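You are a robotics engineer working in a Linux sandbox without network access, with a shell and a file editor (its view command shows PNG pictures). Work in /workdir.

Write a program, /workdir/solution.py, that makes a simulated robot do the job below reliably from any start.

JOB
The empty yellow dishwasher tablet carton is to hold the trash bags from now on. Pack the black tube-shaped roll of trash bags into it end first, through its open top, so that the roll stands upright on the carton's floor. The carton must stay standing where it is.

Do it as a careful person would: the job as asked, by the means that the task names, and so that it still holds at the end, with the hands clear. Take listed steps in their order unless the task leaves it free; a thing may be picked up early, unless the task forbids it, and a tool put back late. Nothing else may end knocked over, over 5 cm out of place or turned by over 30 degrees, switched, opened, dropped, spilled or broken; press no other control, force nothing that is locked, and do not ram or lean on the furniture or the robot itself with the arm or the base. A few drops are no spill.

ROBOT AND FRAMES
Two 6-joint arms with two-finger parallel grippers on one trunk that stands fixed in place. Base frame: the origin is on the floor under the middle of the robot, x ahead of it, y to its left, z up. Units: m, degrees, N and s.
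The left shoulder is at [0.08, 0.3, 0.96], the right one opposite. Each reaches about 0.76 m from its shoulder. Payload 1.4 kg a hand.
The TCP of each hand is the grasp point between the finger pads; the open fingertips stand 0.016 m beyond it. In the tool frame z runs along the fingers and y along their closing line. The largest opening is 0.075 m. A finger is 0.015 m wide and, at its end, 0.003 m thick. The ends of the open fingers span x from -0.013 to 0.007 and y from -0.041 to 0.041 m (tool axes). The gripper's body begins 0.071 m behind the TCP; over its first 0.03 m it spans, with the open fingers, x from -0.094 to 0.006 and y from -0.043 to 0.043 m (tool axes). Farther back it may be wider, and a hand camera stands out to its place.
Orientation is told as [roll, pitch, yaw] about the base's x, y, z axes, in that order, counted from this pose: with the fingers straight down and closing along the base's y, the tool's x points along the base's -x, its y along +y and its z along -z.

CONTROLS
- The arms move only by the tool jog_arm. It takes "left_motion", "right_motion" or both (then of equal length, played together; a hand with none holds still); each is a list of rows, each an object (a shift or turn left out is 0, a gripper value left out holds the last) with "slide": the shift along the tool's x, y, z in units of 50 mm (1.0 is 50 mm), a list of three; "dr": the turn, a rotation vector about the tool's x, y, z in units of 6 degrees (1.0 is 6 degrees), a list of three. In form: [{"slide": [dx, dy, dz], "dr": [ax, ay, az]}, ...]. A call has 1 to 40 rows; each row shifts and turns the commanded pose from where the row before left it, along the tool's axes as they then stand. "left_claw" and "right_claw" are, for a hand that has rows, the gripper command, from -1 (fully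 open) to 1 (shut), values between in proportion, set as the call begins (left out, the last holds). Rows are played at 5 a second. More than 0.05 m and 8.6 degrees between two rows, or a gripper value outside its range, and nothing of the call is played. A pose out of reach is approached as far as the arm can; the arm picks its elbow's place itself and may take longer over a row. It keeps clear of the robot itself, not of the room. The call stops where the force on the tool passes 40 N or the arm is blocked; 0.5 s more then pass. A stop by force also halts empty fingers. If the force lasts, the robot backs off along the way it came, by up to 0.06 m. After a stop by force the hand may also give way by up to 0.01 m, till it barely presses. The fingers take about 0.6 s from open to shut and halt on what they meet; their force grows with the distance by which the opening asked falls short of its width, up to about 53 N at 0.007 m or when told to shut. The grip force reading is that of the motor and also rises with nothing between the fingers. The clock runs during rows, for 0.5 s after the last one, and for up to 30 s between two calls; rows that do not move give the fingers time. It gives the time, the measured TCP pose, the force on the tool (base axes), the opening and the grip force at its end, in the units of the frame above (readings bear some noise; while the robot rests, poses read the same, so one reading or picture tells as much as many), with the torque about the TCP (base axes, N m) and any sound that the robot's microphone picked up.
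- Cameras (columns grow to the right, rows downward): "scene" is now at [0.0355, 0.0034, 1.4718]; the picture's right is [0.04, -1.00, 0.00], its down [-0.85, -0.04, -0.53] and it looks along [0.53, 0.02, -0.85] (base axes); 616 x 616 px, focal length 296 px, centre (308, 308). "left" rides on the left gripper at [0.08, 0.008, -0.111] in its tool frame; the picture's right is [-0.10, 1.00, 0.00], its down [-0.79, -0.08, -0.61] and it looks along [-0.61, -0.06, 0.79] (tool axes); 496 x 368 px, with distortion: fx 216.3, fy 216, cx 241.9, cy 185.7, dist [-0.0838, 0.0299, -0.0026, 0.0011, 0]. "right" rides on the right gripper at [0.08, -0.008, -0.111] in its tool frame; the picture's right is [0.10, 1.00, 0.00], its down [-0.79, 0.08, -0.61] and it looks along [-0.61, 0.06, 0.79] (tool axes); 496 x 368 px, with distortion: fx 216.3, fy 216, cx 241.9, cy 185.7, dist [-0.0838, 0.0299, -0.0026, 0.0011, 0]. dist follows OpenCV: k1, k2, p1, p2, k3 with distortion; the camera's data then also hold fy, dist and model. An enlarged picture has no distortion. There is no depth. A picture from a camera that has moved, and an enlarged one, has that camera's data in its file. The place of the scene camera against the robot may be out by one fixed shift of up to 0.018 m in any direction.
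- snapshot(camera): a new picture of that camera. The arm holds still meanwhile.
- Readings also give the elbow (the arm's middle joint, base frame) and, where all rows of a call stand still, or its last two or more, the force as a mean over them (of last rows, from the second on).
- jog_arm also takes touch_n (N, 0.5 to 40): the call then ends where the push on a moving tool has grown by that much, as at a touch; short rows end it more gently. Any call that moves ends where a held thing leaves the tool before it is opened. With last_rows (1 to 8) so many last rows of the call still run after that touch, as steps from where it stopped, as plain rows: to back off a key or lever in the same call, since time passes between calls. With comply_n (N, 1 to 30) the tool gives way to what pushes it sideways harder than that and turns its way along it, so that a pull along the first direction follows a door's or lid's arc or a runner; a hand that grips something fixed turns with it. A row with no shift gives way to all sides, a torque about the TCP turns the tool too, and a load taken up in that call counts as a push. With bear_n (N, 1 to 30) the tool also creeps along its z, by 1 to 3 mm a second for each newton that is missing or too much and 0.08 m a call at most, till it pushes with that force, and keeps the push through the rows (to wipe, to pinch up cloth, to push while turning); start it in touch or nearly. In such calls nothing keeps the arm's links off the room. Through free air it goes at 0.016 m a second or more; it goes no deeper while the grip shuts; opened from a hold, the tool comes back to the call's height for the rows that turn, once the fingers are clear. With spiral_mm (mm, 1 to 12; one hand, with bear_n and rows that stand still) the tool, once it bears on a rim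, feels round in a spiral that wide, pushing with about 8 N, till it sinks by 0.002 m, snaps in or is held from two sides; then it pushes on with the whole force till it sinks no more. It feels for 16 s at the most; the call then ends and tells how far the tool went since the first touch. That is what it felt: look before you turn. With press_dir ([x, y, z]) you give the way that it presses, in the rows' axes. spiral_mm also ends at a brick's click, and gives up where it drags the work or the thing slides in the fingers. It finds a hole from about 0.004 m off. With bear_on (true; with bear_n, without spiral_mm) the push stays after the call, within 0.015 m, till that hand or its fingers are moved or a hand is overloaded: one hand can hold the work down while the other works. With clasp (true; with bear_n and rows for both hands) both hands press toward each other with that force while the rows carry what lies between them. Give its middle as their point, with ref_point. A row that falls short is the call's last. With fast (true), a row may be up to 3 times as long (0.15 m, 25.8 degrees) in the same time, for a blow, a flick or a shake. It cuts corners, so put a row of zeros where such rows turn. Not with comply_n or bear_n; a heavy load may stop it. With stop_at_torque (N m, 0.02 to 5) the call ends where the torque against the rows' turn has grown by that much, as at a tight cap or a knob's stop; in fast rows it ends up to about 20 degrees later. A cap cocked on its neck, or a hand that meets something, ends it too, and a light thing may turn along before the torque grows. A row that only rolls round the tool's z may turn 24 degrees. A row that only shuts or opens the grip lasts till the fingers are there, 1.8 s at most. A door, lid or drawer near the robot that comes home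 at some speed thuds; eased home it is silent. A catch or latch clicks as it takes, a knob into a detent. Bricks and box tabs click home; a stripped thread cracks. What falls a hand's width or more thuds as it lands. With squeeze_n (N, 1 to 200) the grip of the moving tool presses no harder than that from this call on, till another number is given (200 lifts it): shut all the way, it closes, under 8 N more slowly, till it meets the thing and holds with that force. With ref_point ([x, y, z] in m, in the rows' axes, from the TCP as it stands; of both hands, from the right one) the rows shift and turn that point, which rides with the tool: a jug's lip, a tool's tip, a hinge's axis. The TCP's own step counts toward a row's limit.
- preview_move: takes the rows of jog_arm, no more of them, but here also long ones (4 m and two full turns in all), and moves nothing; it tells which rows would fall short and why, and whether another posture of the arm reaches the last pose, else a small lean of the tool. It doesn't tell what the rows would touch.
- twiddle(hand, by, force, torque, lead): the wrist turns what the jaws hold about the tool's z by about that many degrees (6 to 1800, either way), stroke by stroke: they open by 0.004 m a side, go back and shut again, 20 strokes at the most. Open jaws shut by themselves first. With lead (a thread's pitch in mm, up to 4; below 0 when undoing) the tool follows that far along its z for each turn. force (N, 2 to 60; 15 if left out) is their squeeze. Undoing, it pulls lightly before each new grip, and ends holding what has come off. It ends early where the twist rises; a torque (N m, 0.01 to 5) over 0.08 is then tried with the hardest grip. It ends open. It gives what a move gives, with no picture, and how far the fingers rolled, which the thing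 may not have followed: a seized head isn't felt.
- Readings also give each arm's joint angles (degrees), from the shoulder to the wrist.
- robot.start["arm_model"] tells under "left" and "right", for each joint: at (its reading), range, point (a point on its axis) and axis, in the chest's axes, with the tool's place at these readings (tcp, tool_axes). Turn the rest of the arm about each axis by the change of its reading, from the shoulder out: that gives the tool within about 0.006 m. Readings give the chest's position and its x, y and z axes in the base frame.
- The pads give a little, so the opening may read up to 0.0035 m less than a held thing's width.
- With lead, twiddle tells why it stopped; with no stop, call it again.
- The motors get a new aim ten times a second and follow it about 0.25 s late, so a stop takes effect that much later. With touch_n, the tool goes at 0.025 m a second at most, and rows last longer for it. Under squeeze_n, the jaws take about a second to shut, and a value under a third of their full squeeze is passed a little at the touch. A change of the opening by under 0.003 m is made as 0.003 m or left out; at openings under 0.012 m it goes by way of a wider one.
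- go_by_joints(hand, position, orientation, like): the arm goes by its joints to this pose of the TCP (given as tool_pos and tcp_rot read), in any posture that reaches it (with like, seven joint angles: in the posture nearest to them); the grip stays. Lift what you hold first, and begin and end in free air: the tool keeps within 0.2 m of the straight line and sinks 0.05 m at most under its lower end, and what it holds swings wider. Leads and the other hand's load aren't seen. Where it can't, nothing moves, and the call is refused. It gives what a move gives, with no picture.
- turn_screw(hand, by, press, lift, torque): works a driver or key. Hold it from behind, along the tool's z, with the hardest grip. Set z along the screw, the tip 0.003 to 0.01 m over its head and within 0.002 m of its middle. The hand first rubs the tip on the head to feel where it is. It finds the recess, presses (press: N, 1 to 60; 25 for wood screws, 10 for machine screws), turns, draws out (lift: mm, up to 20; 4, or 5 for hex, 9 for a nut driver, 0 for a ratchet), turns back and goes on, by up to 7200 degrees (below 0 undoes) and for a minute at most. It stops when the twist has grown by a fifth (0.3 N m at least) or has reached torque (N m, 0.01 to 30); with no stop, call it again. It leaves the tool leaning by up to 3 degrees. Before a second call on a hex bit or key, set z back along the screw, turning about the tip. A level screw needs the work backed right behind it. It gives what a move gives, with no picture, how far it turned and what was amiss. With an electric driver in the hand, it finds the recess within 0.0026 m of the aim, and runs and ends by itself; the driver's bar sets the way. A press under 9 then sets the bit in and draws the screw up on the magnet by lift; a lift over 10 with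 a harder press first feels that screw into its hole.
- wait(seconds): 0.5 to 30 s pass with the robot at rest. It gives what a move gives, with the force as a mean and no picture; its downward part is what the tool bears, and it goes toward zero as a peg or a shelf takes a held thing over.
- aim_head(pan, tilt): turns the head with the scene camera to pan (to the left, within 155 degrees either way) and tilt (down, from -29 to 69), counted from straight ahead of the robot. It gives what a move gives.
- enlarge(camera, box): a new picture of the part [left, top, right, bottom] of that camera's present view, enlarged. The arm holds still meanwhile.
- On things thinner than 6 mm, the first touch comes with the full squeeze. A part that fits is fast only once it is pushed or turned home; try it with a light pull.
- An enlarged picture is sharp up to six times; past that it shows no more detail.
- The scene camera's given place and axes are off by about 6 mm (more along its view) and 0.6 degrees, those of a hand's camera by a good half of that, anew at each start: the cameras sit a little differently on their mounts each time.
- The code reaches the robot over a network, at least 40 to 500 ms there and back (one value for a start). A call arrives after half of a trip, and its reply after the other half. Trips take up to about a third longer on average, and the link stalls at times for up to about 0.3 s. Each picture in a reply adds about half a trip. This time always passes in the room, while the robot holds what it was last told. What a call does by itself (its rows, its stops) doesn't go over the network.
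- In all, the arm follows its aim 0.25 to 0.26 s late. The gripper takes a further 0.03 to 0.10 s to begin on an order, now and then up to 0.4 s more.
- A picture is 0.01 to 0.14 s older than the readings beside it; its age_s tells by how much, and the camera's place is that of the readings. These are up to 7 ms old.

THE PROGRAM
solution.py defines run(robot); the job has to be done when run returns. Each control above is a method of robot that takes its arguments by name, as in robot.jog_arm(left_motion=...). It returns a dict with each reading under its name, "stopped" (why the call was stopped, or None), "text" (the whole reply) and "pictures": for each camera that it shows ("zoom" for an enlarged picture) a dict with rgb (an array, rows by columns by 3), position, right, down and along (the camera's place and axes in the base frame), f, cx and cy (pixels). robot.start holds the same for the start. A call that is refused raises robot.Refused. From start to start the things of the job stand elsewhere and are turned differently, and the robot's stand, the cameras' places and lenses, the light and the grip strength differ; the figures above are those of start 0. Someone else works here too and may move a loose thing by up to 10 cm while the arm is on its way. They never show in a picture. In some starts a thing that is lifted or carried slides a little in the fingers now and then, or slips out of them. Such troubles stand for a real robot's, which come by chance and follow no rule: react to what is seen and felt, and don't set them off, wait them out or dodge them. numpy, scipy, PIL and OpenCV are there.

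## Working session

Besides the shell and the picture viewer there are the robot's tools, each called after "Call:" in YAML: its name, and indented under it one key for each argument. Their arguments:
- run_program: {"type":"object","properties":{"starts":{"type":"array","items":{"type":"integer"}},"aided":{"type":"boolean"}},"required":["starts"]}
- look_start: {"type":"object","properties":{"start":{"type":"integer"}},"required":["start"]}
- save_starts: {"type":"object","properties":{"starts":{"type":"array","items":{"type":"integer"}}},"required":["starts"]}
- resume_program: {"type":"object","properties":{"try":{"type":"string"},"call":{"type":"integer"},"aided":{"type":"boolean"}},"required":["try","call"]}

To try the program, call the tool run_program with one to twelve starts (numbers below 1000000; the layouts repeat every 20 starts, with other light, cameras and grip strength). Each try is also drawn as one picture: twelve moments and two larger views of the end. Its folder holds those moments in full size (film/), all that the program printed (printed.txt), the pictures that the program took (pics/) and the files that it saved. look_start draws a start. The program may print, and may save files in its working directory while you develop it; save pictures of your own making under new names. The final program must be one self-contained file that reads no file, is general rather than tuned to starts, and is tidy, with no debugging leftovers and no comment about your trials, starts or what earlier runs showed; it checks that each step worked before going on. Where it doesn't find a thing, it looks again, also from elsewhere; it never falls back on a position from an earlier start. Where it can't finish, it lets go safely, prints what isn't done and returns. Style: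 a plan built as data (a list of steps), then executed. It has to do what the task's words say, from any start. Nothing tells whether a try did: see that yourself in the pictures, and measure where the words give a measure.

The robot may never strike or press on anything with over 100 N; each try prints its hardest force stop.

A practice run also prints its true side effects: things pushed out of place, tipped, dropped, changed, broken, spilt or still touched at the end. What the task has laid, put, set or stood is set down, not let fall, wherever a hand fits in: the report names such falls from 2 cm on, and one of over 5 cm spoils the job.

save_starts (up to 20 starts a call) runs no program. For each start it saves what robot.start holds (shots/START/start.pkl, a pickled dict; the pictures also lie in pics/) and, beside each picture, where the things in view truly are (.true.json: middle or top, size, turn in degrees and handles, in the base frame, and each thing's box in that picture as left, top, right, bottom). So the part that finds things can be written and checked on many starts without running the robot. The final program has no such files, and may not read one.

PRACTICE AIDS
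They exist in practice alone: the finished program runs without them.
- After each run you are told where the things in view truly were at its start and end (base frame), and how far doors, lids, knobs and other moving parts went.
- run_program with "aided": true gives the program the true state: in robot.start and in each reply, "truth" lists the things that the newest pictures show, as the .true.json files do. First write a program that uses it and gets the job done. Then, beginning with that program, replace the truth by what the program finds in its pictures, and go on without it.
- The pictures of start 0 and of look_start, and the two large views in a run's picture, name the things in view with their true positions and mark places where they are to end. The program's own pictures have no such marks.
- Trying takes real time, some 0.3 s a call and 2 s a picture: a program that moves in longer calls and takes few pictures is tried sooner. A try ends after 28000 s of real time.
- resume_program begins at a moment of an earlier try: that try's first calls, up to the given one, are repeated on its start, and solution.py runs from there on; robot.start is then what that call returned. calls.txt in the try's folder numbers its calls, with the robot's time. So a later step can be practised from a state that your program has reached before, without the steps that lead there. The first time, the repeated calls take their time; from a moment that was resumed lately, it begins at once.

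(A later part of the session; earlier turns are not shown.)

```bash
cd /workdir && cat src/b_vision.py
```

```text
# ---------------------------------------------------------------- fitting outlines to pictures

YELLOW, DARK, ANY, LABEL_END, BLACK_FACE = range(5)  # what an edge has on its inner side; the last is no edge
WORTH = np.array([1, 1, 0.3, 0.5, 0.4])  # of a point of each kind
SHRINK = 0.0003  # blur and gloss make things look about this much smaller
DISCORD = 0.003  # two views may disagree on a height by about this much
SEARCH_STAGES = [  # blur, poses kept, how far apart they lie, jitter for the next stage
    (0.005, 80, 0.2, 0.15), (0.003, 60, 0.2, 0.08), (0.002, 40, 0.2, 0.04), (0.0015, 30, 0.2, 0.02), (0.001, 6, 0.3, 0)]


def camera_pose(picture):
    axes = np.array([picture[k] for k in ("right", "down", "along")]).T
    return Pose(np.array(picture["position"]), Rotation.from_matrix(axes).as_matrix())


class View:
    """A picture without distortion, with its camera and what may hide things in it."""

    def __init__(self, picture, pose, carton=None):
        rgb = cv2.GaussianBlur(picture["rgb"].astype(np.float32), (0, 0), 0.7)
        yellow = (rgb[..., :2].min(-1) - rgb[..., 2]) / (rgb[..., 1] + 20)
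        brightness = np.log(rgb.mean(-1) + 20)
        self.features = np.dstack([brightness - np.percentile(brightness[::8, ::8], 70), np.clip((yellow - 0.2) / 0.5, 0, 1)])
        self.size = np.array(rgb.shape[1::-1])
        self.f, self.centre = picture["f"], np.array([picture["cx"], picture["cy"]])
        self.pose, self.carton = pose, carton
        self.ceiling = np.inf  # a hand hides what is higher

    def project(self, points):
        local = (points - self.pose.p) @ self.pose.R
        return self.centre + self.f * local[..., :2] / np.maximum(local[..., 2:], 1e-3)

    def shows(self, points):
        """Which points lie in the picture, under the ceiling and not behind a wall of the carton."""
        pixels = self.project(points)
        x, y = pixels[..., 0], pixels[..., 1]
        shown = (x > 3) & (y > 3) & (x < self.size[0] - 3) & (y < self.size[1] - 3) & (points[..., 2] < self.ceiling)
        if self.carton is None:
            return shown
        start = self.carton.inverse().apply(points)
        ray = self.carton.inverse().apply(self.pose.p) - start
        middle, half = -start[..., :2] / (ray[..., :2] + 1e-9), CARTON_RIM / np.abs(ray[..., :2] + 1e-9)
        enter = np.maximum(middle[..., 0] - half[..., 0], middle[..., 1] - half[..., 1])
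        leave = np.minimum(middle[..., 0] + half[..., 0], middle[..., 1] + half[..., 1])
        for t in (enter, leave):
            shown &= (enter > leave) | (t < 0) | (start[..., 2] + t * ray[..., 2] > CARTON_HEIGHT + 0.003)
        return shown

    def sample(self, pixels):
        """Log brightness and yellowness at an array of pixels."""
        where = (pixels - 0.5).astype(np.float32)
        return cv2.remap(self.features, where, None, cv2.INTER_LINEAR, borderMode=cv2.BORDER_REPLICATE)

    def outline(self, model, pose):
        return model(pose.inverse().apply(self.pose.p))


@dataclass
class Outline:
    """Points on a thing's visible edges, in its own frame, with the way out of each edge."""
    points: np.ndarray
    outward: np.ndarray
    kinds: np.ndarray

    @staticmethod
    def of(curves, eye):
        """Curves are (points, roughly outward, kind); eye is the camera's place."""
        points, outward, kinds = [], [], []
        for curve, rough, kind in curves:
            across = unit(np.cross(np.gradient(curve, axis=0), curve - eye))
            points.append(curve)
            outward.append(across * np.sign((across * rough).sum(-1, keepdims=True)))
            kinds.append(np.full(len(curve), kind))
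        return Outline(*map(np.concatenate, (points, outward, kinds)))


def carton_outline(eye):
    """The carton's edges that show from eye. Its frame: the middle of its foot, x along its length."""
    above = eye[2] > CARTON_HEIGHT + 0.02
    curves = []

    def add(name, mirror, outward, kind=YELLOW):
        curves.append((np.linspace(*CARTON_EDGES[name]) * mirror / 1000, outward, kind))

    def turned_to_eye(k, side):
        return (side * eye[k] - CARTON_BODY[k]) / np.linalg.norm(eye[:2])

    for s in (1, -1):
        for name, face in (("end", turned_to_eye(0, s)), ("side", turned_to_eye(1, s))):
            if face > 0.1 or above:
                add(name + " rim", [s, s, 1], Z, YELLOW if face > 0.1 else ANY)
            if face > 0.25:
                add(name + " foot", [s, s, 1], -Z)
        end = turned_to_eye(0, s)
        if end > 0.25:
            add("panel top", [s, s, 1], -Z)
        for t in (1, -1):
            side, corner = turned_to_eye(1, t), np.array([s, t, 1])
            if end > (0.06 if side > 0 else 0.25):
                add("panel edge", corner, -t * Y)
            if end * side < 0 and max(end, side) > 0.15:
                name, outward = ("end", t * Y) if end > 0 else ("side", s * X)
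                add(name + " flap", corner, outward)
                if max(end, side) > 0.25:
                    add("corner", corner, outward)
    return Outline.of(curves, eye)


def roll_outline(eye):
    """The roll's silhouette and its label's ends. Its frame: the middle of its foot, z along it."""
    toward = np.arctan2(eye[1], eye[0])
    graze = np.arccos(min(ROLL_RADIUS / (np.linalg.norm(eye[:2]) + 1e-9), 1))
    curves = []

    def spokes(angles):
        return np.stack([np.cos(toward + angles), np.sin(toward + angles), np.zeros_like(angles)], -1)

    for start, end, kind, count in ((0, ROLL_BAND[0], DARK, 13), (*ROLL_BAND, ANY, 16), (ROLL_BAND[1], ROLL_LENGTH, DARK, 14)):
        heights = np.linspace(start + 0.004, end - 0.004, count)[:, None]
        curves += [(ROLL_RADIUS * spoke + heights * Z, spoke, kind) for spoke in spokes(np.array([graze, -graze]))]
        if kind == DARK:
            curves += [(ROLL_RADIUS * spoke + heights[1::2] * Z, spoke, BLACK_FACE) for spoke in spokes(np.array([-0.7, -0.25, 0.25, 0.7]))]
    for height, outward, bevel in ((0, -Z, 0), (ROLL_LENGTH, Z, ROLL_BEVEL)):
        rim = spokes(np.linspace(-1.2, 1.2, 25) + np.pi * ((eye - height * Z) @ outward > 0))
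        curves.append((ROLL_RADIUS * rim + height * Z - bevel * (rim + outward), rim + outward, DARK))
    for height, outward in zip(ROLL_BAND, (Z, -Z)):
        curves.append((ROLL_RADIUS * spokes(np.linspace(-0.9, 0.9, 13)) + height * Z, outward, LABEL_END))
    return Outline.of(curves, eye)


def finger_outline(eye):
    """The edges of the open fingers as their own hand's camera shows them, in the tool frame."""
    curves = []
    for side in (1, -1):
        for start, end, count, outward in FINGER_EDGES:
            curve = np.linspace(start, end, count + 2)[1:-1]
            curves.append((curve * [1, side, 1], outward * [1, side, 1], DARK))
    return Outline.of(curves, eye)


def contrast(inner, outer, kinds):
    """How well the colours on the two sides of outline points suit their kinds of edge."""
    step = outer - inner
    gloss = np.minimum(-step[..., 0], -0.3 - inner[..., 0])  # glossy black is lighter than a shadow behind it
    black = -0.5 - (inner + outer)[..., 0] / 2
    return np.choose(kinds, [-step[..., 1], np.maximum(step[..., 0], gloss), np.abs(step[..., 0]), step[..., 0], black])


def scores(view, outline, places, axes, blur):
    """The mean contrast along the visible part of an outline for many poses, taken blur metres to each side of it."""
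    def placed(points):
        return points @ axes.transpose(0, 2, 1) + places[:, None]

    inner, outer = (view.sample(view.project(placed(outline.points + side * outline.outward))) for side in (-blur, blur))
    weights = view.shows(placed(outline.points)) * WORTH[outline.kinds]
    return (np.tanh(2.5 * contrast(inner, outer, outline.kinds)) * weights).sum(1) / (weights.sum(1) + 15)


def likeness(view, model, pose):
    return float(scores(view, view.outline(model, pose), pose.p[None], pose.R[None], 0.002)[0])


def distinct(merits, points, apart, count):
    """The indices of the best few points that lie apart from each other."""
    left, chosen = np.argsort(-merits), []
    while len(chosen) < count and len(left):
        chosen.append(left[0])
        left = left[np.linalg.norm(points[left] - points[left[0]], axis=1) > apart]
    return chosen


def search(views, model, guess, spread, pivot, count):
    """A few poses round a guess whose outlines show well."""
    rng = np.random.default_rng(0)
    outlines = [view.outline(model, guess) for view in views]
    steps = rng.uniform(-1, 1, (count, 6))
    for blur, kept, apart, jitter in SEARCH_STAGES:
        axes = guess.R @ turn(steps[:, 3:] * spread[3:])
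        places = guess.apply(pivot) + np.einsum("nij,nj->ni", axes, steps[:, :3] * spread[:3] - pivot)
        merits = sum(scores(view, outline, places, axes, blur) for view, outline in zip(views, outlines))
        best = distinct(merits, steps * (spread > 0), apart, kept)
        steps = np.repeat(steps[best], 25, axis=0)
        steps = np.clip(steps + rng.normal(0, jitter, steps.shape), -1.2, 1.2)
        steps[::3, 2] = rng.uniform(-1, 1, len(steps[::3]))  # long edges tell nothing of a shift along them
    return [Pose(places[k], axes[k]) for k in best]


class Edges:
    """The edges in a picture that lie across a predicted outline, up to reach metres from it."""

    def __init__(self, view, model, pose, reach):
        outline = view.outline(model, pose)
        points = pose.apply(outline.points)
        pixels = view.project(points)
        scale = view.f / np.linalg.norm(points - view.pose.p, axis=1)
        normals = unit(view.project(pose.apply(outline.points + 0.001 * outline.outward)) - pixels)
        along = normals[:, ::-1] * [1, -1] * scale[:, None]
        half = max(5, int(2 * reach * scale.mean()))
        offsets = np.arange(-half - 3, half + 4) / 2
        across = pixels[:, None] + offsets[:, None] * normals[:, None]
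        profile = np.mean([view.sample(across + k * along[:, None]) for k in np.linspace(-0.002, 0.002, 5)], axis=0)
        strength = contrast(profile[:, :-4], profile[:, 4:], outline.kinds[:, None])
        offsets = offsets[2:-2]
        peak = (strength * np.exp(-0.5 * (offsets / offsets[-1]) ** 2))[:, 1:-1].argmax(1) + 1
        left, top, right = (strength[np.arange(len(peak)), peak + k] for k in (-1, 0, 1))
        offset = offsets[peak] + 0.25 * np.clip((right - left) / np.maximum(2 * top - left - right, 1e-6), -1, 1)
        worth = view.shows(points) * (outline.kinds != BLACK_FACE) * WORTH[outline.kinds]
        top = top - np.maximum(np.percentile(strength, 25, axis=1), 0)  # a gradual change is no edge
        good = (worth > 0) & (top > 0.04)
        self.view, self.shares = view, worth[good] / max(worth.sum(), 20)
        self.points, self.pixels = outline.points[good], (pixels + offset[:, None] * normals)[good]
        self.normals, self.weights = (normals / scale[:, None])[good], np.minimum(top[good] / 0.2, 1)
        self.blurred = (outline.kinds != ANY)[good]

    def misses(self, pose, shrink):
        """How far the edges lie inside the outline."""
        return ((self.view.project(pose.apply(self.points)) - self.pixels) * self.normals).sum(1) - shrink * self.blurred


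@dataclass
class Fit:
    pose: Pose
    supports: list  # for each view, the share of the visible outline that lies within a millimetre of an edge

    @property
    def support(self):
        return min(self.supports)


def refine(views, model, guess, spread, pivot, start=None):
    """Fits a pose to the edges near it. spread: its doubt along and about its own axes at the pivot, in m and degrees."""
    spread = np.array(spread) + 1e-5

    def pose_at(step):
        axes = guess.R @ turn(step[3:6] * spread[3:])
        return Pose(guess.apply(pivot + step[:3] * spread[:3]) - axes @ pivot, axes)

    def poses_in_views(step):
        pose, rises = pose_at(step), step[7::2]
        return [pose.shifted(DISCORD * (rise - rises.mean()) * Z) for rise in rises]

    def misses(step):
        return [e.misses(pose, SHRINK * shrink) for e, pose, shrink in zip(edges, poses_in_views(step), step[6::2])]

    first = guess.inverse() @ (start or guess)
    step = np.r_[np.r_[first.apply(pivot) - pivot, rotvec_of(first.R)] / spread, np.zeros(2 * len(views))]
    identity = np.eye(len(step))
    for reach, tolerance in ((0.005, 0.0015), (0.003, 0.0008), (0.002, 0.0005)):
        edges = [Edges(view, model, pose, reach) for view, pose in zip(views, poses_in_views(step))]
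        trust = np.concatenate([e.weights for e in edges])
        slopes = np.array([np.concatenate(misses(step + d)) - np.concatenate(misses(step)) for d in 0.01 * identity]) / 0.01
        for _ in range(8):
            off = np.concatenate(misses(step))
            weighted = slopes * 0.5 * trust / (tolerance ** 2 + off ** 2)
            step = step - np.linalg.solve(weighted @ slopes.T + identity, weighted @ off + step)
    return Fit(pose_at(step), [e.shares[np.abs(m) < 0.001].sum() for m, e in zip(misses(step), edges)])


def locate(views, model, guess, spread, pivot, count=3000):
    """Searches the whole spread round a guess, and gives the best fit."""
    starts = search(views, model, guess, np.array(spread), pivot, count)
    fits = [refine(views, model, guess, spread, pivot, start) for start in [guess] + starts]
    return max(fits, key=lambda fit: sum(fit.supports) + sum(likeness(view, model, fit.pose) for view in views))
```

```bash
cd /workdir && cat src/c_find.py src/d_robot.py
```

```text
# ---------------------------------------------------------------- finding things on the counter

def counter_spots(step, height):
    """A grid over the part of the counter that the arms reach."""
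    xs, ys = np.meshgrid(np.arange(0.26, 0.80, step), np.arange(-0.55, 0.60, step))
    return np.c_[xs.ravel(), ys.ravel(), np.full(xs.size, height)]


def facing(axes, places, eye):
    """Frames with the given z axes and x turned to the eye."""
    ys = unit(np.cross(axes, eye - places))
    return np.stack([np.cross(ys, axes), ys, np.broadcast_to(axes, ys.shape)], -1)


def likeliest(found, pivot, count):
    """The best few poses that are not the same thing. found: a list of (scores, places, axes)."""
    if not found:
        return []
    merits, places, axes = map(np.concatenate, zip(*found))
    return [Pose(places[k], axes[k]) for k in distinct(merits, places + axes @ pivot, 0.04, count) if merits[k] > 0.15]


def carton_guesses(view):
    """Where the carton may stand, likeliest first."""
    eye = view.pose.p
    spots = counter_spots(0.008, COUNTER_Z)
    front = spots + 0.05 * unit((eye - spots) * [1, 1, 0])
    yellow = view.sample(view.project(front[:, None] + np.linspace(0.1, 0.2, 8)[:, None] * Z))[..., 1]
    spots = spots[yellow.max(1) > 0.6]
    found = []
    for yaw in range(0, 180, 10) if len(spots) else ():
        axes = facing(Z, spots, eye) @ turn(yaw * Z)
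        outline = carton_outline(turn(-yaw * Z) @ [0.45, 0, eye[2] - COUNTER_Z])
        found.append((scores(view, outline, spots, axes, 0.006), spots, axes))
    return likeliest(found, CARTON_MIDDLE, 3)


def roll_guesses(view, counter_z, standing):
    """Where the roll may stand or lie, likeliest first."""
    eye = view.pose.p
    middles = counter_spots(0.006, counter_z + (ROLL_LENGTH / 2 if standing else ROLL_RADIUS))
    bare = np.median(view.sample(view.project(middles.reshape(-1, 1, 3)[::7]))[..., 0])
    found = []
    for axis in [Z] if standing else map(heading, range(0, 180, 8)):
        probes = middles[:, None] + np.array([0.05, 0.065, 0.08, -0.05, -0.065, -0.08])[:, None] * axis
        dark = view.sample(view.project(probes))[..., 0] < bare - 0.4
        spots = middles[(dark.sum(1) >= 2) & ((view.shows(probes) & ~dark).sum(1) <= 2)]
        if len(spots):
            axes = facing(axis, spots, eye)
            places = spots - axes @ ROLL_MIDDLE
            outline = roll_outline(np.mean((eye - places)[:, None] @ axes, axis=(0, 1)))
            found.append((scores(view, outline, places, axes, 0.006), places, axes))
    return likeliest(found, ROLL_MIDDLE, 4)


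# ---------------------------------------------------------------- the robot

class Setback(Exception):
    """A step did not work out."""


def require(condition, complaint):
    if not condition:
        raise Setback(complaint)


class Arm:
    """One arm. Its pose is the reading, corrected by what the cameras have shown."""

    def __init__(self, robot, side):
        self.robot, self.side = robot, side
        self.sign = 1 if side == "left" else -1
        model = robot.start["arm_model"][side]
        chest = Pose(np.array(robot.start["chest position"]), np.array(robot.start["chest axes"]).T)
        moving = [k for k, (low, high) in enumerate(model["range"]) if high > low]
        self.zero, self.limits, points, axes = (np.array(model[k])[moving] for k in ("at", "range", "point", "axis"))
        self.joint_points, self.joint_axes = chest.apply(points), unit(axes @ chest.R.T)
        self.zero_tool = chest @ Pose(np.array(model["tcp"]), np.array(model["tool_axes"]).T)
        self.base = self.joint_points[0] * [1, 1, 0]
        self.offset, self.skew = np.zeros(3), np.eye(3)
        self.read(robot.start)
        self.aim = self.reading

    def read(self, reply):
        with warnings.catch_warnings():
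            warnings.simplefilter("ignore")
            axes = Rotation.from_euler("xyz", reply[self.side + "_tcp_rot"], degrees=True).as_matrix()
        self.reading = Pose(np.array(reply[self.side + "_tool_pos"]), axes @ FINGERS_DOWN)
        self.gap = reply[self.side + "_finger_gap"]

    def corrected(self, reading):
        return Pose(reading.p + self.offset, reading.R @ self.skew)

    def uncorrected(self, pose):
        return Pose(pose.p - self.offset, pose.R @ self.skew.T)

    @property
    def pose(self):
        return self.corrected(self.reading)

    def correct(self, pose):
        """Takes note that the tool truly is at this pose."""
        self.offset, self.skew = pose.p - self.reading.p, self.reading.R.T @ pose.R

    def bearing(self, point):
        return azimuth_of(point - self.base)

    def reaches(self, pose, margin=4):
        """Whether joint angles that keep a margin from their limits give this pose."""
        wanted = self.uncorrected(pose)

        def miss(angles):
            tool = self.zero_tool
            for point, axes in zip(self.joint_points[::-1], turn(self.joint_axes * (angles - self.zero)[:, None])[::-1]):
                tool = Pose(point - axes @ point, axes) @ tool
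            return np.r_[tool.p - wanted.p, 0.003 * rotvec_of(tool.R @ wanted.R.T)]

        seed = [-np.clip(self.bearing(wanted.p), -90, 90), 0, 90, 0, 90, 0]
        fit = least_squares(miss, seed, bounds=(self.limits + [margin, -margin]).T, max_nfev=40)
        return np.linalg.norm(fit.fun) < 0.001

    def play(self, rows, **options):
        for first in range(0, len(rows), 40):
            reply = self.robot.jog_arm(**{self.side + "_motion": rows[first:first + 40]}, **options)
            self.read(reply)
            if reply["stopped"]:
                self.aim = self.reading
                raise Setback(f"the {self.side} arm was stopped: {reply['stopped']}")

    def move(self, *poses, step=0.025):
        """Goes through poses in straight lines, allowing for the present lag behind the command."""
        lag = self.reading.inverse() @ self.aim
        rows = []
        for pose in poses:
            aim = self.uncorrected(pose) @ lag
            shift, rotvec = aim.p - self.aim.p, rotvec_of(self.aim.R.T @ aim.R)
            count = int(max(np.linalg.norm(shift) / step, np.linalg.norm(rotvec) / 6)) + 1
            for _ in range(count):
                rows.append({"slide": (self.aim.R.T @ shift / count / 0.05).tolist(), "dr": (rotvec / count / 6).tolist()})
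                self.aim = Pose(self.aim.p + shift / count, self.aim.R @ turn(rotvec / count))
        self.play(rows + [STILL])
        trace(self.side, "move", self.pose.p * 1000, "err", (self.pose.p - pose.p) * 1000, rotvec_of(pose.R.T @ self.pose.R), "lag", (self.reading.p - self.aim.p) * 1000, self.gap * 1000)  #DEV

    def settle(self, pose, within=0.0015, play=0.0, step=0.015, tries=4):
        """Goes to a pose, and again while sag and friction leave the tool off it. play: how far its height may be off."""
        height = pose.p[2]
        for _ in range(tries):
            self.move(pose, step=step)
            pose = at_height(pose, np.clip(self.pose.p[2], height - play, height + play))
            if np.linalg.norm(self.pose.p - pose.p) < within and np.linalg.norm(rotvec_of(pose.R.T @ self.pose.R)) < 1:
                return

    def set_claw(self, claw):
        self.play([STILL] * 5, **{self.side + "_claw": claw})


class HeadCamera:
    def __init__(self, robot):
        self.robot = robot
        self.fix = Pose(np.zeros(3), np.eye(3))
        self.overview = None

    def look(self, carton=None):
        picture = self.robot.snapshot(camera="scene")["pictures"]["scene"]
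        self.overview = View(picture, self.fix @ camera_pose(picture), carton)
        return self.overview

    def close_up(self, points, carton=None):
        pixels = self.overview.project(points)
        middle, half = (pixels.min(0) + pixels.max(0)) / 2, max(np.ptp(pixels, axis=0).max() / 2 + 12, 52)
        box = np.clip([middle - half, middle + half], 0, self.overview.size)
        require(np.ptp(box, axis=0).min() > 20, "the head camera is turned away")
        picture = self.robot.enlarge(camera="scene", box=box.astype(int).ravel().tolist())["pictures"]["zoom"]
        return View(picture, self.fix @ camera_pose(picture), carton)


class HandCamera:
    def __init__(self, robot, arm):
        self.robot, self.arm = robot, arm
        picture = robot.start["pictures"][arm.side]
        self.whole = View(picture, arm.reading.inverse() @ camera_pose(picture))
        self.mount = self.whole.pose
        self.calibrated = False

    def enlarge(self, box, carton=None):
        picture = self.robot.enlarge(camera=self.arm.side, box=box)["pictures"]["zoom"]
        self.arm.reading = camera_pose(picture) @ self.whole.pose.inverse()
        return View(picture, self.arm.pose @ self.mount, carton)

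    def look(self, carton=None):
        return self.enlarge([0, 0, *self.whole.size.tolist()], carton)

    def close_up(self, points, carton=None):
        pixels = self.whole.project(self.arm.pose.inverse().apply(points))
        box = np.clip([pixels.min(0) - 15, pixels.max(0) + 15], 0, self.whole.size)
        require(np.ptp(box, axis=0).min() > 20, f"the {self.arm.side} camera is turned away")
        return self.enlarge(box.astype(int).ravel().tolist(), carton)

    def between_fingers(self, carton=None):
        return self.enlarge(FINGER_BOX, carton)

    def calibrate(self):
        """Finds from the open fingers where the camera sits on the hand."""
        if self.calibrated:
            return
        view = self.between_fingers()
        fit = locate([view], finger_outline, self.arm.pose, [0.009] * 3 + [0] * 3, np.zeros(3), 1500)
        trace("fingers", self.arm.pose.inverse().apply(fit.pose.p) * 1000, fit.support); keep("fingers", view, finger_outline, fit.pose)  #DEV
        if fit.support > 0.7:
            self.mount = self.mount.shifted(-self.arm.pose.inverse().apply(fit.pose.p))
            self.calibrated = True
```

```bash
cd /workdir && cat src/e_job.py
```

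```text
# ---------------------------------------------------------------- choosing grasps and places

def corners(pose, half, low, high):
    return pose.apply([[a * half[0], b * half[1], z] for a in (-1, 1) for b in (-1, 1) for z in (low, high)])


def carton_corners(carton, high=CARTON_HEIGHT):
    return corners(carton, CARTON_BODY, 0, high)


def roll_corners(roll, high=ROLL_LENGTH):
    return corners(roll, [ROLL_RADIUS] * 2, 0, high)


def clearance(points, carton):
    """How near points come to the carton, seen from above."""
    beyond = np.abs(carton.inverse().apply(points)[..., :2]) - CARTON_BODY
    return (np.linalg.norm(np.maximum(beyond, 0), axis=-1) + np.minimum(beyond.max(-1), 0)).min()


def side_grasp(foot, azimuth):
    """The level tool that holds an upright roll with its foot there."""
    axes = tool_axes(azimuth)
    return Pose(foot + ROLL_TOP - axes @ TOP_IN_HAND, axes)


def rest_pose(arm, swing=0):
    return Pose(arm.base + REST_RADIUS * heading(arm.sign * swing) + TRAVEL_Z * Z, tool_axes(arm.sign * swing))


def carrying_pose(arm, point):
    """The level tool above a point, drawn in as far as that height asks."""
    radius = min(np.linalg.norm((point - arm.base)[:2]), CARRY_RADIUS)
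    return Pose(arm.base + radius * heading(arm.bearing(point)) + CARRY_Z * Z, tool_axes(arm.bearing(point)))


def choose_side_grasp(arm, foot, carton, least_room=0.004):
    """How an arm can take a standing roll and lift it, clear of the carton; None if it cannot."""
    if clearance(np.linspace(foot, carrying_pose(arm, foot).p, 8), carton) < ROLL_RADIUS + least_room:
        return None
    grasps = {swing: side_grasp(foot, arm.bearing(foot) + swing) for swing in range(-60, 61, 5)}
    room = {swing: clearance(grasp.apply(HAND_FOOTPRINT), carton) for swing, grasp in grasps.items()}
    for swing in sorted(grasps, key=lambda swing: abs(swing) * 1e-4 - min(room[swing], 0.03)):
        grasp = grasps[swing]
        if room[swing] > least_room and all(map(arm.reaches, (grasp, backed(grasp, STAND_OFFS[1]), grasp.shifted(0.12 * Z)))):
            return grasp
    return None


def choose_spot(arm, carton):
    """How far along the carton an arm can put the roll in: a little to its own side of the middle; None if nowhere."""
    toward = -carton.R[:, 0] @ heading(arm.bearing(carton.p))
    for along in (0.018 * toward, 0.033 * toward):
        foot = carton.apply([along, 0, CARTON_HEIGHT + 0.02])
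        if arm.reaches(side_grasp(foot, arm.bearing(foot)).shifted(LOADED_SAG * Z)):
            return along
    return None


def watch_poses(eye, carton, head):
    """Poses from which a hand's camera sees the carton at a wide angle to the head's view."""
    arm, poses = eye.arm, []
    for angle in WATCH_ANGLES:
        azimuth = azimuth_of(carton.p - head) - arm.sign * angle
        axes = tool_axes(azimuth + arm.sign * 17, 8, arm.sign * 90)
        camera = np.r_[carton.p[:2], WATCH_Z] - WATCH_DISTANCE * heading(azimuth)
        poses.append(Pose(camera - axes @ eye.mount.p, axes))
    return [pose for pose in poses if arm.reaches(pose, 14)]


# ---------------------------------------------------------------- the job

class Job:
    """What is known of the two things, and the steps that a plan is made of."""

    def __init__(self, robot):
        self.robot = robot
        self.arms = [Arm(robot, side) for side in ("left", "right")]
        self.eyes = {arm: HandCamera(robot, arm) for arm in self.arms}
        self.head = HeadCamera(robot)
        self.worker = self.arms[0]
        self.carton = self.roll = None  # poses in the base frame
        self.grasp = None  # the tool's pose for taking the roll
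        self.grip = None  # the roll's pose in the tool frame, while it is held
        self.along = None  # where along the carton the roll goes in
        self.postings = 0
        self.packed = False

    @property
    def watcher(self):
        return self.arms[self.worker is self.arms[0]]

    def holds_roll(self):
        reply = self.robot.wait(seconds=0.5)
        for arm in self.arms:
            arm.read(reply)
        return self.grip is not None and self.worker.gap > 0.04

    def holding(self, foot, azimuth):
        """The tool's pose with the held roll upright and its foot there."""
        axes = tool_axes(azimuth)
        axes = turn_onto(axes @ self.grip.axis, Z) @ axes
        return Pose(foot - axes @ self.grip.p, axes)

    def over_spot(self, height):
        foot = self.carton.apply([self.along, 0, height])
        return self.holding(foot, self.worker.bearing(foot))

    # ------------------------------------------------------------ looking

    def lookouts(self):
        """Takes up one way of looking at the counter after another."""
        for pan, tilt, swing in LOOKOUTS:
            for arm in self.arms if swing else ():
                arm.move(rest_pose(arm, swing))
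            self.robot.aim_head(pan=pan, tilt=tilt)
            yield

    def sight_carton(self):
        """Searches the head's view for the carton. That it stands on the counter shows how the camera is off."""
        for guess in carton_guesses(self.head.look()):
            view = self.head.close_up(carton_corners(guess))
            fit = locate([view], carton_outline, guess, [0.03, 0.03, 0.02, 0.7, 0.7, 20], CARTON_MIDDLE, 8000)
            trace("carton", fit.pose.p * 1000, fit.pose.tilt, fit.support); keep("carton", view, carton_outline, fit.pose)  #DEV
            if fit.support > 0.62:
                self.carton = Pose(np.r_[fit.pose.p[:2], COUNTER_Z], turn(azimuth_of(fit.pose.R[:, 0]) * Z))
                self.head.fix = self.carton @ fit.pose.inverse() @ self.head.fix
                return True
        return False

    def follow_carton(self, view):
        """Finds the carton near its last place in a view of the head camera."""
        fit = refine([view], carton_outline, self.carton, PLANAR, CARTON_MIDDLE)
        if fit.support < 0.6:
            fit = locate([view], carton_outline, self.carton, PLANAR, CARTON_MIDDLE)
        trace("  carton moved", (fit.pose.p - self.carton.p) * 1000, fit.support); keep("track", view, carton_outline, fit.pose)  #DEV
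        if fit.support > 0.5:
            self.carton = view.carton = fit.pose
        return fit.support > 0.5

    def sight_roll(self, camera):
        """Searches a camera's view for the roll on the counter."""
        for guess in roll_guesses(camera.look(self.carton), COUNTER_Z, True):
            view = camera.close_up(roll_corners(guess), self.carton)
            fit = locate([view], roll_outline, guess, [0.02, 0.02, 0.002, 0.5, 0.5, 0], ROLL_MIDDLE)
            trace("roll", fit.pose.p * 1000, fit.support, likeness(view, roll_outline, fit.pose)); keep("roll", view, roll_outline, fit.pose); judge(self, fit.pose)  #DEV
            if fit.support > 0.5 and likeness(view, roll_outline, fit.pose) > 0.35 and clearance(fit.pose.p, self.carton) > 0.015:
                self.roll = Pose(np.r_[fit.pose.p[:2], COUNTER_Z], np.eye(3))
                return True
        return False

    def check_nothing_moved(self):
        """Looks whether the two things are still where the grasp was chosen for. The hand may hide the roll."""
        carton, roll = self.carton, self.roll
        followed = self.follow_carton(self.head.close_up(carton_corners(carton)))
        require(followed and np.abs(carton_corners(self.carton) - carton_corners(carton)).max() < 0.008, "the carton has been moved")
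        self.sight_roll(self.head)
        require(np.linalg.norm(self.roll.p - roll.p) < 0.01, "the roll has been moved")

    def sight_roll_ahead(self, shift, lean):
        """Finds the roll with the working hand's camera, and from it where the hand truly is."""
        arm = self.worker
        view = self.eyes[arm].between_fingers(self.carton)
        fit = locate([view], roll_outline, self.roll, [shift] * 3 + [lean, lean, 0], ROLL_TOP)
        seen = fit.pose
        trace("ahead", arm.pose.inverse().apply(seen.apply(ROLL_TOP)) * 1000, (seen.apply(ROLL_TOP) - self.roll.apply(ROLL_TOP)) * 1000, rotvec_of(seen.R), fit.support, likeness(view, roll_outline, seen)); keep("ahead", view, roll_outline, seen)  #DEV
        require(fit.support > 0.45 and likeness(view, roll_outline, seen) > 0.3, "the roll is not ahead of the fingers")
        level = turn_onto(seen.axis, self.roll.axis)
        arm.correct(Pose(self.roll.apply(ROLL_TOP) + level @ (arm.pose.p - seen.apply(ROLL_TOP)), level @ arm.pose.R))

    def sight_grip(self, spread=(0, 0, 0.02, 0, 0, 0)):
        """Checks that the roll is in the fingers, and finds how far it has slid there."""
        arm = self.worker
        require(arm.gap > 0.04, "the roll has left the fingers")
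        view = self.eyes[arm].between_fingers(self.carton)
        fit = locate([view], roll_outline, arm.pose @ self.grip, spread, ROLL_TOP, 1000)
        g = arm.pose.inverse() @ fit.pose; trace("  grip", g.apply(ROLL_TOP) * 1000, np.degrees(g.axis[1:]), fit.support); keep("grip", view, roll_outline, fit.pose)  #DEV
        if fit.support > 0.4:
            self.grip = arm.pose.inverse() @ fit.pose

    def watch(self, arm, points):
        """A view of the carton and some points from a hand. The carton in it shows where the hand truly is."""
        eye = self.eyes[arm]
        view = eye.close_up(np.r_[carton_corners(self.carton), points])
        spread = [0.05, 0.05, 0.05, 7, 7, 9]
        fit = refine([view], carton_outline, self.carton, spread, CARTON_MIDDLE)
        if fit.support < 0.7:
            fit = max(fit, locate([view], carton_outline, self.carton, spread, CARTON_MIDDLE, 12000), key=lambda f: f.support)
        trace("  watch", (fit.pose.apply(CARTON_MIDDLE) - self.carton.apply(CARTON_MIDDLE)) * 1000, rotvec_of(fit.pose.R @ self.carton.R.T), fit.support); keep("watch", view, carton_outline, fit.pose)  #DEV
        require(fit.support > 0.55, f"the {arm.side} hand does not see the carton")
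        arm.correct(self.carton @ fit.pose.inverse() @ arm.pose)
        view.pose, view.carton = arm.pose @ eye.mount, self.carton
        return view

    def two_views(self, points):
        """The carton and some points from the watching hand and from the head."""
        above = self.head.close_up(np.r_[carton_corners(self.carton), points])
        require(self.follow_carton(above), "the carton is no longer where it was")
        return self.watch(self.watcher, points), above

    def sight_held_roll(self, doubts):
        """Finds the held roll from the side and from above. Gives its pose in the carton's frame."""
        arm = self.worker
        self.sight_grip()
        guess = arm.pose @ self.grip
        beside, above = self.two_views(roll_corners(guess, ROLL_LENGTH - 0.02))
        beside.ceiling, above.ceiling = arm.pose.p[2] - 0.015, arm.pose.p[2] - 0.045
        fits = []
        for doubt in doubts:
            spread = [doubt] * 3 + [min(350 * doubt, 6)] * 2 + [0]
            fits.append(locate([beside, above], roll_outline, guess, spread, ROLL_TOP, 5000))
            if sum(fits[-1].supports) > 1.15:
                break
        fit = max(fits, key=lambda f: sum(f.supports))
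        r = self.carton.inverse() @ fit.pose; trace("held", r.p * 1000, np.degrees(r.axis[:2]), "surprise", (fit.pose.p - guess.p) * 1000, len(fits), fit.supports); keep("beside", beside, roll_outline, fit.pose); keep("above", above, roll_outline, fit.pose); judge(self, fit.pose)  #DEV
        require(sum(fit.supports) > 0.9, "the held roll cannot be made out")
        arm.correct(fit.pose @ self.grip.inverse())
        return self.carton.inverse() @ fit.pose

    def sight_packed_roll(self):
        """Whether the roll's top stands out of the carton as that of an upright roll on its floor does."""
        views = self.two_views(carton_corners(self.carton, ROLL_LENGTH + 0.02))
        fit = locate(views, roll_outline, self.carton.shifted(CARTON_FLOOR * Z), [0.042, 0.006, 0.002, 1, 1, 0], ROLL_TOP, 5000)
        r = self.carton.inverse() @ fit.pose; trace("end", r.p * 1000, np.degrees(r.axis[:2]), fit.supports, [likeness(v, roll_outline, fit.pose) for v in views]); keep("end1", views[0], roll_outline, fit.pose); keep("end2", views[1], roll_outline, fit.pose); judge(self, fit.pose)  #DEV
        self.packed = fit.support > 0.35 and min(likeness(view, roll_outline, fit.pose) for view in views) > 0.25
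        return self.packed

    # ------------------------------------------------------------ steps: surveying

    def withdraw(self, arm):
        """Takes an empty hand straight up, and then to its rest."""
        if arm.gap < 0.07:
            arm.set_claw(-1)
        pose = arm.pose
        if pose.axis[2] < -0.7:
            pose = pose.shifted(-0.015 * heading(arm.bearing(pose.p)))
            upward = [pose.shifted(0.02 * Z * (pose.p[2] < 0.98)), at_height(pose, max(pose.p[2], 1.0))]
        else:
            upward = [at_height(pose, max(pose.p[2], TRAVEL_Z))]
        arm.move(*upward, rest_pose(arm), step=0.03)

    def clear_hands(self):
        if self.holds_roll():
            self.withdraw(self.watcher)
            self.set_down()
        self.grip = None
        for arm in (self.worker, self.watcher):
            if np.linalg.norm(arm.pose.p - rest_pose(arm).p) > 0.05 or arm.gap < 0.07:
                self.withdraw(arm)

    def find_carton(self):
        require(any(self.sight_carton() for _ in self.lookouts()), "it is not to be seen standing")

    def find_roll(self):
        if self.sight_roll(self.head):
            return
        self.post_watcher()
        if self.sight_packed_roll() or self.sight_roll(self.eyes[self.watcher]):
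            return
        self.withdraw(self.watcher)
        require(any(self.sight_carton() and self.sight_roll(self.head) for _ in self.lookouts()), "it is not to be seen")

    def choose_hand(self):
        """Prefers a hand that can both take the roll and put it in."""
        for arm in sorted(self.arms, key=lambda arm: choose_spot(arm, self.carton) is None) if not self.packed else ():
            self.grasp = choose_side_grasp(arm, self.roll.p, self.carton)
            if self.grasp is not None:
                self.worker, self.along = arm, choose_spot(arm, self.carton)
                trace("hand", arm.side, azimuth_of(self.grasp.axis) - arm.bearing(self.grasp.p), self.along)  #DEV
                return
        require(self.packed, "neither hand can get at the roll")

    # ------------------------------------------------------------ steps: taking the roll

    def approach(self):
        arm, grasp = self.worker, self.grasp
        stand_offs = [distance for distance in STAND_OFFS if arm.reaches(backed(grasp, distance))]
        arm.move(at_height(arm.pose, TRAVEL_Z), at_height(backed(grasp, stand_offs[0]), TRAVEL_Z), step=0.03)
        self.check_nothing_moved()
        for k, distance in enumerate(stand_offs):
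            arm.settle(backed(grasp, distance), within=0.006 if distance else 0.003, step=0.02 if distance else 0.01)
            if k == 0:
                self.check_nothing_moved()
            self.eyes[arm].calibrate()
            self.sight_roll_ahead(*((0.01, 2.5) if k else (0.04, 7)))
        for _ in range(3):
            miss = grasp.inverse() @ arm.pose
            if np.abs(miss.p).max() < 0.0035 and np.abs(rotvec_of(miss.R)).max() < 2:
                return
            arm.settle(grasp, within=0.002, step=0.008)
            self.sight_roll_ahead(0.006, 1.5)
        require(np.linalg.norm(arm.pose.p - grasp.p) < 0.008, "the fingers do not get round the roll")

    def take_hold(self):
        arm = self.worker
        grip = arm.pose.inverse() @ self.roll
        arm.set_claw(1)
        require(0.044 < arm.gap < 0.058, "the fingers did not shut on the roll")
        self.grip = grip
        self.sight_grip((0.004, 0.004, 0.004, 1.5, 1.5, 0))

    def lift(self):
        arm = self.worker
        start, high = arm.pose, carrying_pose(arm, arm.pose.p)
        nose_up = Pose(np.zeros(3), turn(-4 * Y))  # the load will tip the hand down by about that much
        arm.move(start.shifted(0.03 * Z) @ nose_up, start.shifted(0.13 * Z) @ nose_up, high @ nose_up, step=0.02)
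        arm.settle(high, within=0.008)
        self.sight_grip()
        require(self.grip.apply(ROLL_TOP)[0] < -0.006, "the roll has slid too far down in the fingers")

    def set_down(self):
        """Stands the held roll on the counter, near its old place but where a hand that reaches the carton gets at it."""
        arm = self.worker
        packers = [other for other in self.arms if choose_spot(other, self.carton) is not None]
        shares = np.linspace(0, 1, 7)
        feet = [self.roll.p + (self.carton.p - self.roll.p) * [a, b, 0] for a in shares[::3] for b in shares]
        feet.sort(key=lambda foot: np.linalg.norm(foot - self.roll.p))

        def suits(foot):
            return all(choose_side_grasp(other, foot, self.carton, 0.02) for other in {arm, *packers[-1:]})

        foot = self.roll.p if arm in packers else next(filter(suits, feet), self.roll.p)
        grasp = choose_side_grasp(arm, foot, self.carton, 0) or self.grasp
        self.rise()
        down = self.holding(foot, azimuth_of(grasp.axis))
        arm.move(carrying_pose(arm, foot), down.shifted(0.13 * Z), step=0.02)
        self.sight_grip()
        down = self.holding(foot, azimuth_of(grasp.axis))
        arm.settle(down.shifted(0.03 * Z), within=0.004, play=0.006)
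        arm.move(down.shifted(-0.015 * Z), step=0.005)
        self.let_go()

    # ------------------------------------------------------------ steps: packing

    def rise(self):
        if self.worker.pose.p[2] < CARRY_Z - 0.008:
            self.worker.move(at_height(self.worker.pose, CARRY_Z), step=0.012)

    def carry(self):
        self.rise()
        found = self.follow_carton(self.head.close_up(carton_corners(self.carton))) or self.sight_carton()
        require(found, "the carton is not to be seen standing")
        self.along = choose_spot(self.worker, self.carton)
        require(self.along is not None, "the carton is out of this hand's reach")
        self.worker.settle(self.over_spot(CARTON_HEIGHT + 0.035), within=0.005, play=0.006, step=0.02, tries=3)

    def post_watcher(self):
        """Brings the free hand's camera beside the carton, each time to another place."""
        arm = self.watcher
        poses = watch_poses(self.eyes[arm], self.carton, self.head.overview.pose.p)
        require(poses, "no hand reaches a view of the carton from the side")
        pose = poses[self.postings % len(poses)]
        self.postings += 1
        arm.move(at_height(arm.pose, TRAVEL_Z - 0.04), pose.shifted(0.05 * Z), pose, step=0.03)

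    def line_up(self):
        self.sight_held_roll((0.013, 0.035))
        for height in (0.016, 0.012, 0.012, 0.012, 0.012):
            self.worker.settle(self.over_spot(CARTON_HEIGHT + height), play=0.006, step=0.008)
            roll = self.sight_held_roll((0.005, 0.013))
            if roll.p[2] < CARTON_HEIGHT + 0.02 and abs(roll.p[1]) < 0.002 and abs(roll.p[0] - self.along) < 0.006 and roll.tilt < 2:
                return
        raise Setback("the roll does not come to rest over the opening")

    def lower(self):
        arm = self.worker
        for height in (0.15, 0.105):
            arm.move(self.over_spot(height), step=0.007)
            roll = self.sight_held_roll((0.004, 0.013))
            require(roll.p[2] < height + 0.016, "the roll is caught on the carton")
        arm.settle(self.over_spot(0.055), within=0.003, play=0.008, step=0.008, tries=2)
        self.sight_grip()
        lowest = max(CARTON_FLOOR, CARTON_HEIGHT + FINGER_UNDERSIDE + 0.001 - self.grip.inverse().p[2])
        for above in (0.012, 0.003, 0):
            arm.move(self.over_spot(lowest + above), step=0.005)
        trace("lowest", lowest * 1000, (self.carton.inverse() @ arm.pose @ self.grip).p * 1000); self.head.close_up(carton_corners(self.carton)); judge(self, arm.pose @ self.grip); self.eyes[self.watcher].close_up(carton_corners(self.carton, 0.21))  #DEV
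        require((arm.pose @ self.grip).p[2] - COUNTER_Z < lowest + 0.014, "the roll does not go all the way down")

    def let_go(self):
        self.grip = None
        self.worker.set_claw(-1)
        require(self.worker.gap > 0.065, "the fingers did not open")
        self.worker.move(self.worker.pose.shifted(0.04 * Z), step=0.012)
        self.withdraw(self.worker)

    def inspect(self):
        require(self.sight_packed_roll(), "the roll is not seen standing in the carton")


# ---------------------------------------------------------------- the plan

@dataclass
class Step:
    name: str
    action: Callable
    back: int = None  # after a setback with the roll still held, go on from so many steps back


CLEAR = [Step("clear the hands", Job.clear_hands)]
SURVEY = CLEAR + [
    Step("find the carton", Job.find_carton),
    Step("find the roll", Job.find_roll),
    Step("choose a hand", Job.choose_hand),
]
TAKE = [
    Step("bring the fingers round the roll", Job.approach),
    Step("take hold of the roll", Job.take_hold),
    Step("lift the roll", Job.lift),
]
PASS_ON = [Step("stand the roll where the other hand reaches it", Job.set_down)]
PACK = [
    Step("carry the roll over the carton", Job.carry),
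    Step("bring the other hand's camera alongside", Job.post_watcher, back=1),
    Step("line the roll up with the opening", Job.line_up, back=2),
    Step("lower the roll into the carton", Job.lower, back=3),
    Step("let go of the roll", Job.let_go),
    Step("check that the roll stands in the carton", Job.inspect),
]


def plan_for(job):
    """The steps that the survey calls for."""
    if job.packed:
        return []
    return TAKE + (PASS_ON if job.along is None else PACK)


def execute(job, plan):
    """Carries out a plan. Tells whether it got to the end."""
    index, retries = 0, RETRIES
    while index < len(plan):
        step = plan[index]
        trace("==", step.name)  #DEV
        try:
            step.action(job)
            index += 1
        except (Setback, job.robot.Refused) as setback:
            print(f"Could not {step.name}: {setback}.")
            trace("SETBACK", step.name, setback)  #DEV
            if step.back is None or retries == 0 or not job.holds_roll():
                return False
            index, retries = index - step.back, retries - 1
    return True


def run(robot):
    job = Job(robot)
    for _ in range(ROUNDS):
        if execute(job, SURVEY):
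            execute(job, plan_for(job))
        if job.packed:
            break
    clear = execute(job, CLEAR) or execute(job, CLEAR)
    print("Done: the roll stands in the carton." if job.packed else "Not done: the roll does not stand in the carton.")
    if not clear:
        print("Not done: the hands are not clear.")
```

```bash
cd /workdir && cat build.sh dev/wrap.py && ls dev && cat dev/t_ahead.py dev/t_find.py dev/t_plan.py && ls runs | tr '\n' ' '
```

```text
#!/bin/bash
cd /workdir
if [ "$1" = final ]; then cat src/*.py | grep -v '#DEV$' > solution.py; else cat src/*.py dev/wrap.py > solution.py; fi
python -c "import solution" && wc -l solution.py


import pickle, traceback, time as _time
np.set_printoptions(precision=1, suppress=True, linewidth=200)
OUT, LOG, KEPT, TRUE, CLOCK = [], [], [], {}, [0]
def _fmt(x):
    if isinstance(x, (float, np.floating)): return f"{x:.2f}"
    if isinstance(x, list): return "[" + " ".join(map(_fmt, x)) + "]"
    return str(x)
def trace(*a): OUT.append(f"{len(LOG):3d} {CLOCK[0]:5.1f} " + " ".join(map(_fmt, a)))
def keep(tag, view, model, pose):
    o = model(pose.inverse().apply(view.pose.p)); P = pose.apply(o.points)
    KEPT.append(dict(tag=tag, call=view.call, pixels=view.project(P)[view.shows(P)], pose=(pose.p, pose.R), cam=(view.pose.p, view.pose.R),
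                     carton=None if view.carton is None else (view.carton.p, view.carton.R)))
def judge(job, roll):
    a, b = TRUE.get("roll of trash bags"), TRUE.get("dishwasher tablet box")
    if a and b and job.carton is not None:
        yaw = b["yaw"] + 180 * round((azimuth_of(job.carton.R[:, 0]) - b["yaw"]) / 180)
        true = Pose(np.array([*b["centre"][:2], .91]), turn(yaw * Z)).inverse().apply(a["centre"])
        trace("      TRUE mid", true * 1000, "error", (job.carton.inverse().apply(roll.apply(ROLL_MIDDLE)) - true) * 1000, "tilt", a["tilt"], roll.tilt, "box", b["centre"], b["tilt"])
_view_init = View.__init__
def _init(self, *a, **k):
    _view_init(self, *a, **k); self.call = len(LOG) - 1
View.__init__ = _init
class Proxy:
    def __init__(self, robot): self._r = robot; self.start = robot.start; self.Refused = robot.Refused
    def __getattr__(self, name):
        def call(**k):
            r = getattr(self._r, name)(**k)
            e = {x: v for x, v in r.items() if x != "pictures"}
            e["pictures"] = {n: {**p, "rgb": cv2.imencode(".png", p["rgb"])[1]} for n, p in (r.get("pictures") or {}).items()}
            LOG.append((name, k, e)); CLOCK[0] = r.get("time_s", CLOCK[0])
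            t = r.get("truth") or []
            for x in (t["things"] if isinstance(t, dict) else t): TRUE[x["name"]] = x
            return r
        return call
_run = run
def run(robot):
    try: _run(Proxy(robot))
    except Exception: trace(traceback.format_exc()); print(traceback.format_exc()[-600:])
    finally:
        open("out.txt", "w").write("\n".join(OUT) + "\n"); pickle.dump((LOG, KEPT), open("dev.pkl", "wb"))
ahead.pkl
cal2.py
cal_carton.py
cal_roll.py
exp1.py
exp2.py
exp3.py
exp_base.py
fing0.py
fing1.py
fix_ref.py
held.py
kept.py
kin.py
logs.py
mk_ref.py
mont.py
reach.py
summ.py
t_219.py
t_ahead.py
t_ahead2.py
t_find.py
t_fric.py
t_hand.py
t_held1.py
t_held2.py
t_held3.py
t_held4.py
t_held5.py
t_lay.py
t_plan.py
t_reach.py
t_roll.py
t_stat.py
view_ik.py
vis.py
wrap.py
from vis import *
import pickle,vis,sys,time
for a in sys.argv[1:]: exec(a,vis.__dict__)
R=pickle.load(open('/workdir/dev/ahead.pkl','rb'));rng=np.random.default_rng(0);bad=n=0;T=[];good=[]
for i,r in enumerate(R):
    if i in (32,40,41,43): continue
    v=View(r['p'],Pose(*r['cam']),Pose(*r['carton']));ref=Pose(*r['ref']);top=ref.apply(ROLL_TOP);far=np.linalg.norm((top-v.pose.p)[:2])>.145
    for k in range((8 if i in (6,24,25,30,31,39,58,59) else 1) if far else 1):
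        A=turn(rng.uniform(-1,1,3)*[1,1,0]*(5 if far else 2))@ref.R;G=Pose(top+rng.uniform(-1,1,3)*(.03 if far else .007)-A@ROLL_TOP,A)
        t=time.time();f=locate([v],roll_outline,G,[.04]*3+[7,7,0] if far else [.01]*3+[2.5,2.5,0],ROLL_TOP,globals().get('COUNT',6000) if far else 2000);T.append(time.time()-t)
        d=(f.pose.apply(ROLL_TOP)-top)*1000;n+=1
        if np.linalg.norm(d)>7: bad+=1;print(i,r['n'],far,d,f"{f.support:.2f} ref {r['sup']:.2f}")
        else: good.append(f.support)
print(bad,'of',n,'time',np.mean(T),'good support',np.sort(good)[:6]*100)
from vis import *
import kin,time,os
data=[]
for n,L in logs('00[45]*'):
    D=dict(L);data.append((n,pic(D['first_scene']),*truth(D['first_scene'])))
for i in sorted(map(int,os.listdir('../shots'))):
    s,t=kin.load(i);data.append((str(i),s['pictures']['scene'],t['roll of trash bags'],t['dishwasher tablet box']))
for n,p,a,b in data:
    t=time.time();v=View(p);G=carton_guesses(v);t1=time.time()-t
    line=f'{n:13s}'
    for g in G:
        sc=scores(v,carton_outline(g.inverse().apply(v.pose.p)),g.p[None],g.R[None],.006)[0]
        line+=f" {(g.p-b['centre'])[:2]*1000} {(azimuth_of(g.R[:,0])-b['yaw']+90)%180-90:.0f} {sc:.2f}"
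    C,sc=search(v,carton_outline,G[0],np.array([.02,.02,.02,1,1,10]),CARTON_MIDDLE);C,e=refine(v,carton_outline,C,G[0],np.array([.03,.03,.015,.7,.7,10]),CARTON_MIDDLE)
    v.carton=C
    t=time.time();R=roll_guesses(v,C.p[2],True);line+=f' |{t1:.1f} {time.time()-t:.1f}|'
    for g in R:
        sc=scores(v,roll_outline(g.inverse().apply(v.pose.p)),g.p[None],g.R[None],.006)[0]
        line+=f" {((g.p-a['centre'])[:2]*1000).round().astype(int)} {sc:.2f}"
    print(line)
from vis import *
import kin,time
class R: pass
r=R();r.start=kin.load(0)[0];arms=[Arm(r,s) for s in('left','right')];eyes=[HandCamera(r,a) for a in arms]
def show(foot,C):
    out=[]
    for a,e in zip(arms,eyes):
        g=choose_side_grasp(a,foot,C);s=choose_spot(a,C)
        out.append(f"{a.side[0]}: grasp {None if g is None else (round(azimuth_of(g.axis)-a.bearing(foot)),round(1000*clearance(g.apply(HAND_FOOTPRINT),C)))} spot {None if s is None else round(s*1000)} posts {len(watch_poses(e,C,np.array([.035,0,1.47])))}")
    return ' | '.join(out)
if __name__=='__main__':
  for i in range(20):
    s,t=kin.load(i);a,b=t['roll of trash bags'],t['dishwasher tablet box'];t0=time.time()
    print(i,show(np.r_[a['centre'][:2],.91],true_carton(b)),f'{time.time()-t0:.1f}s')
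002_start2 003_start2 004_start0 004_start1 004_start3 004_start5 005_start109 005_start130 005_start151 005_start174 005_start24 005_start46 005_start67 005_start88 006_start2 006_start46 007_start200 007_start201 007_start203 007_start205 007_start208 007_start211 007_start212 007_start214 007_start216 007_start217 007_start218 007_start219 008_start300 008_start301 008_start303 008_start305 008_start308 008_start314 008_start316 008_start319 
```

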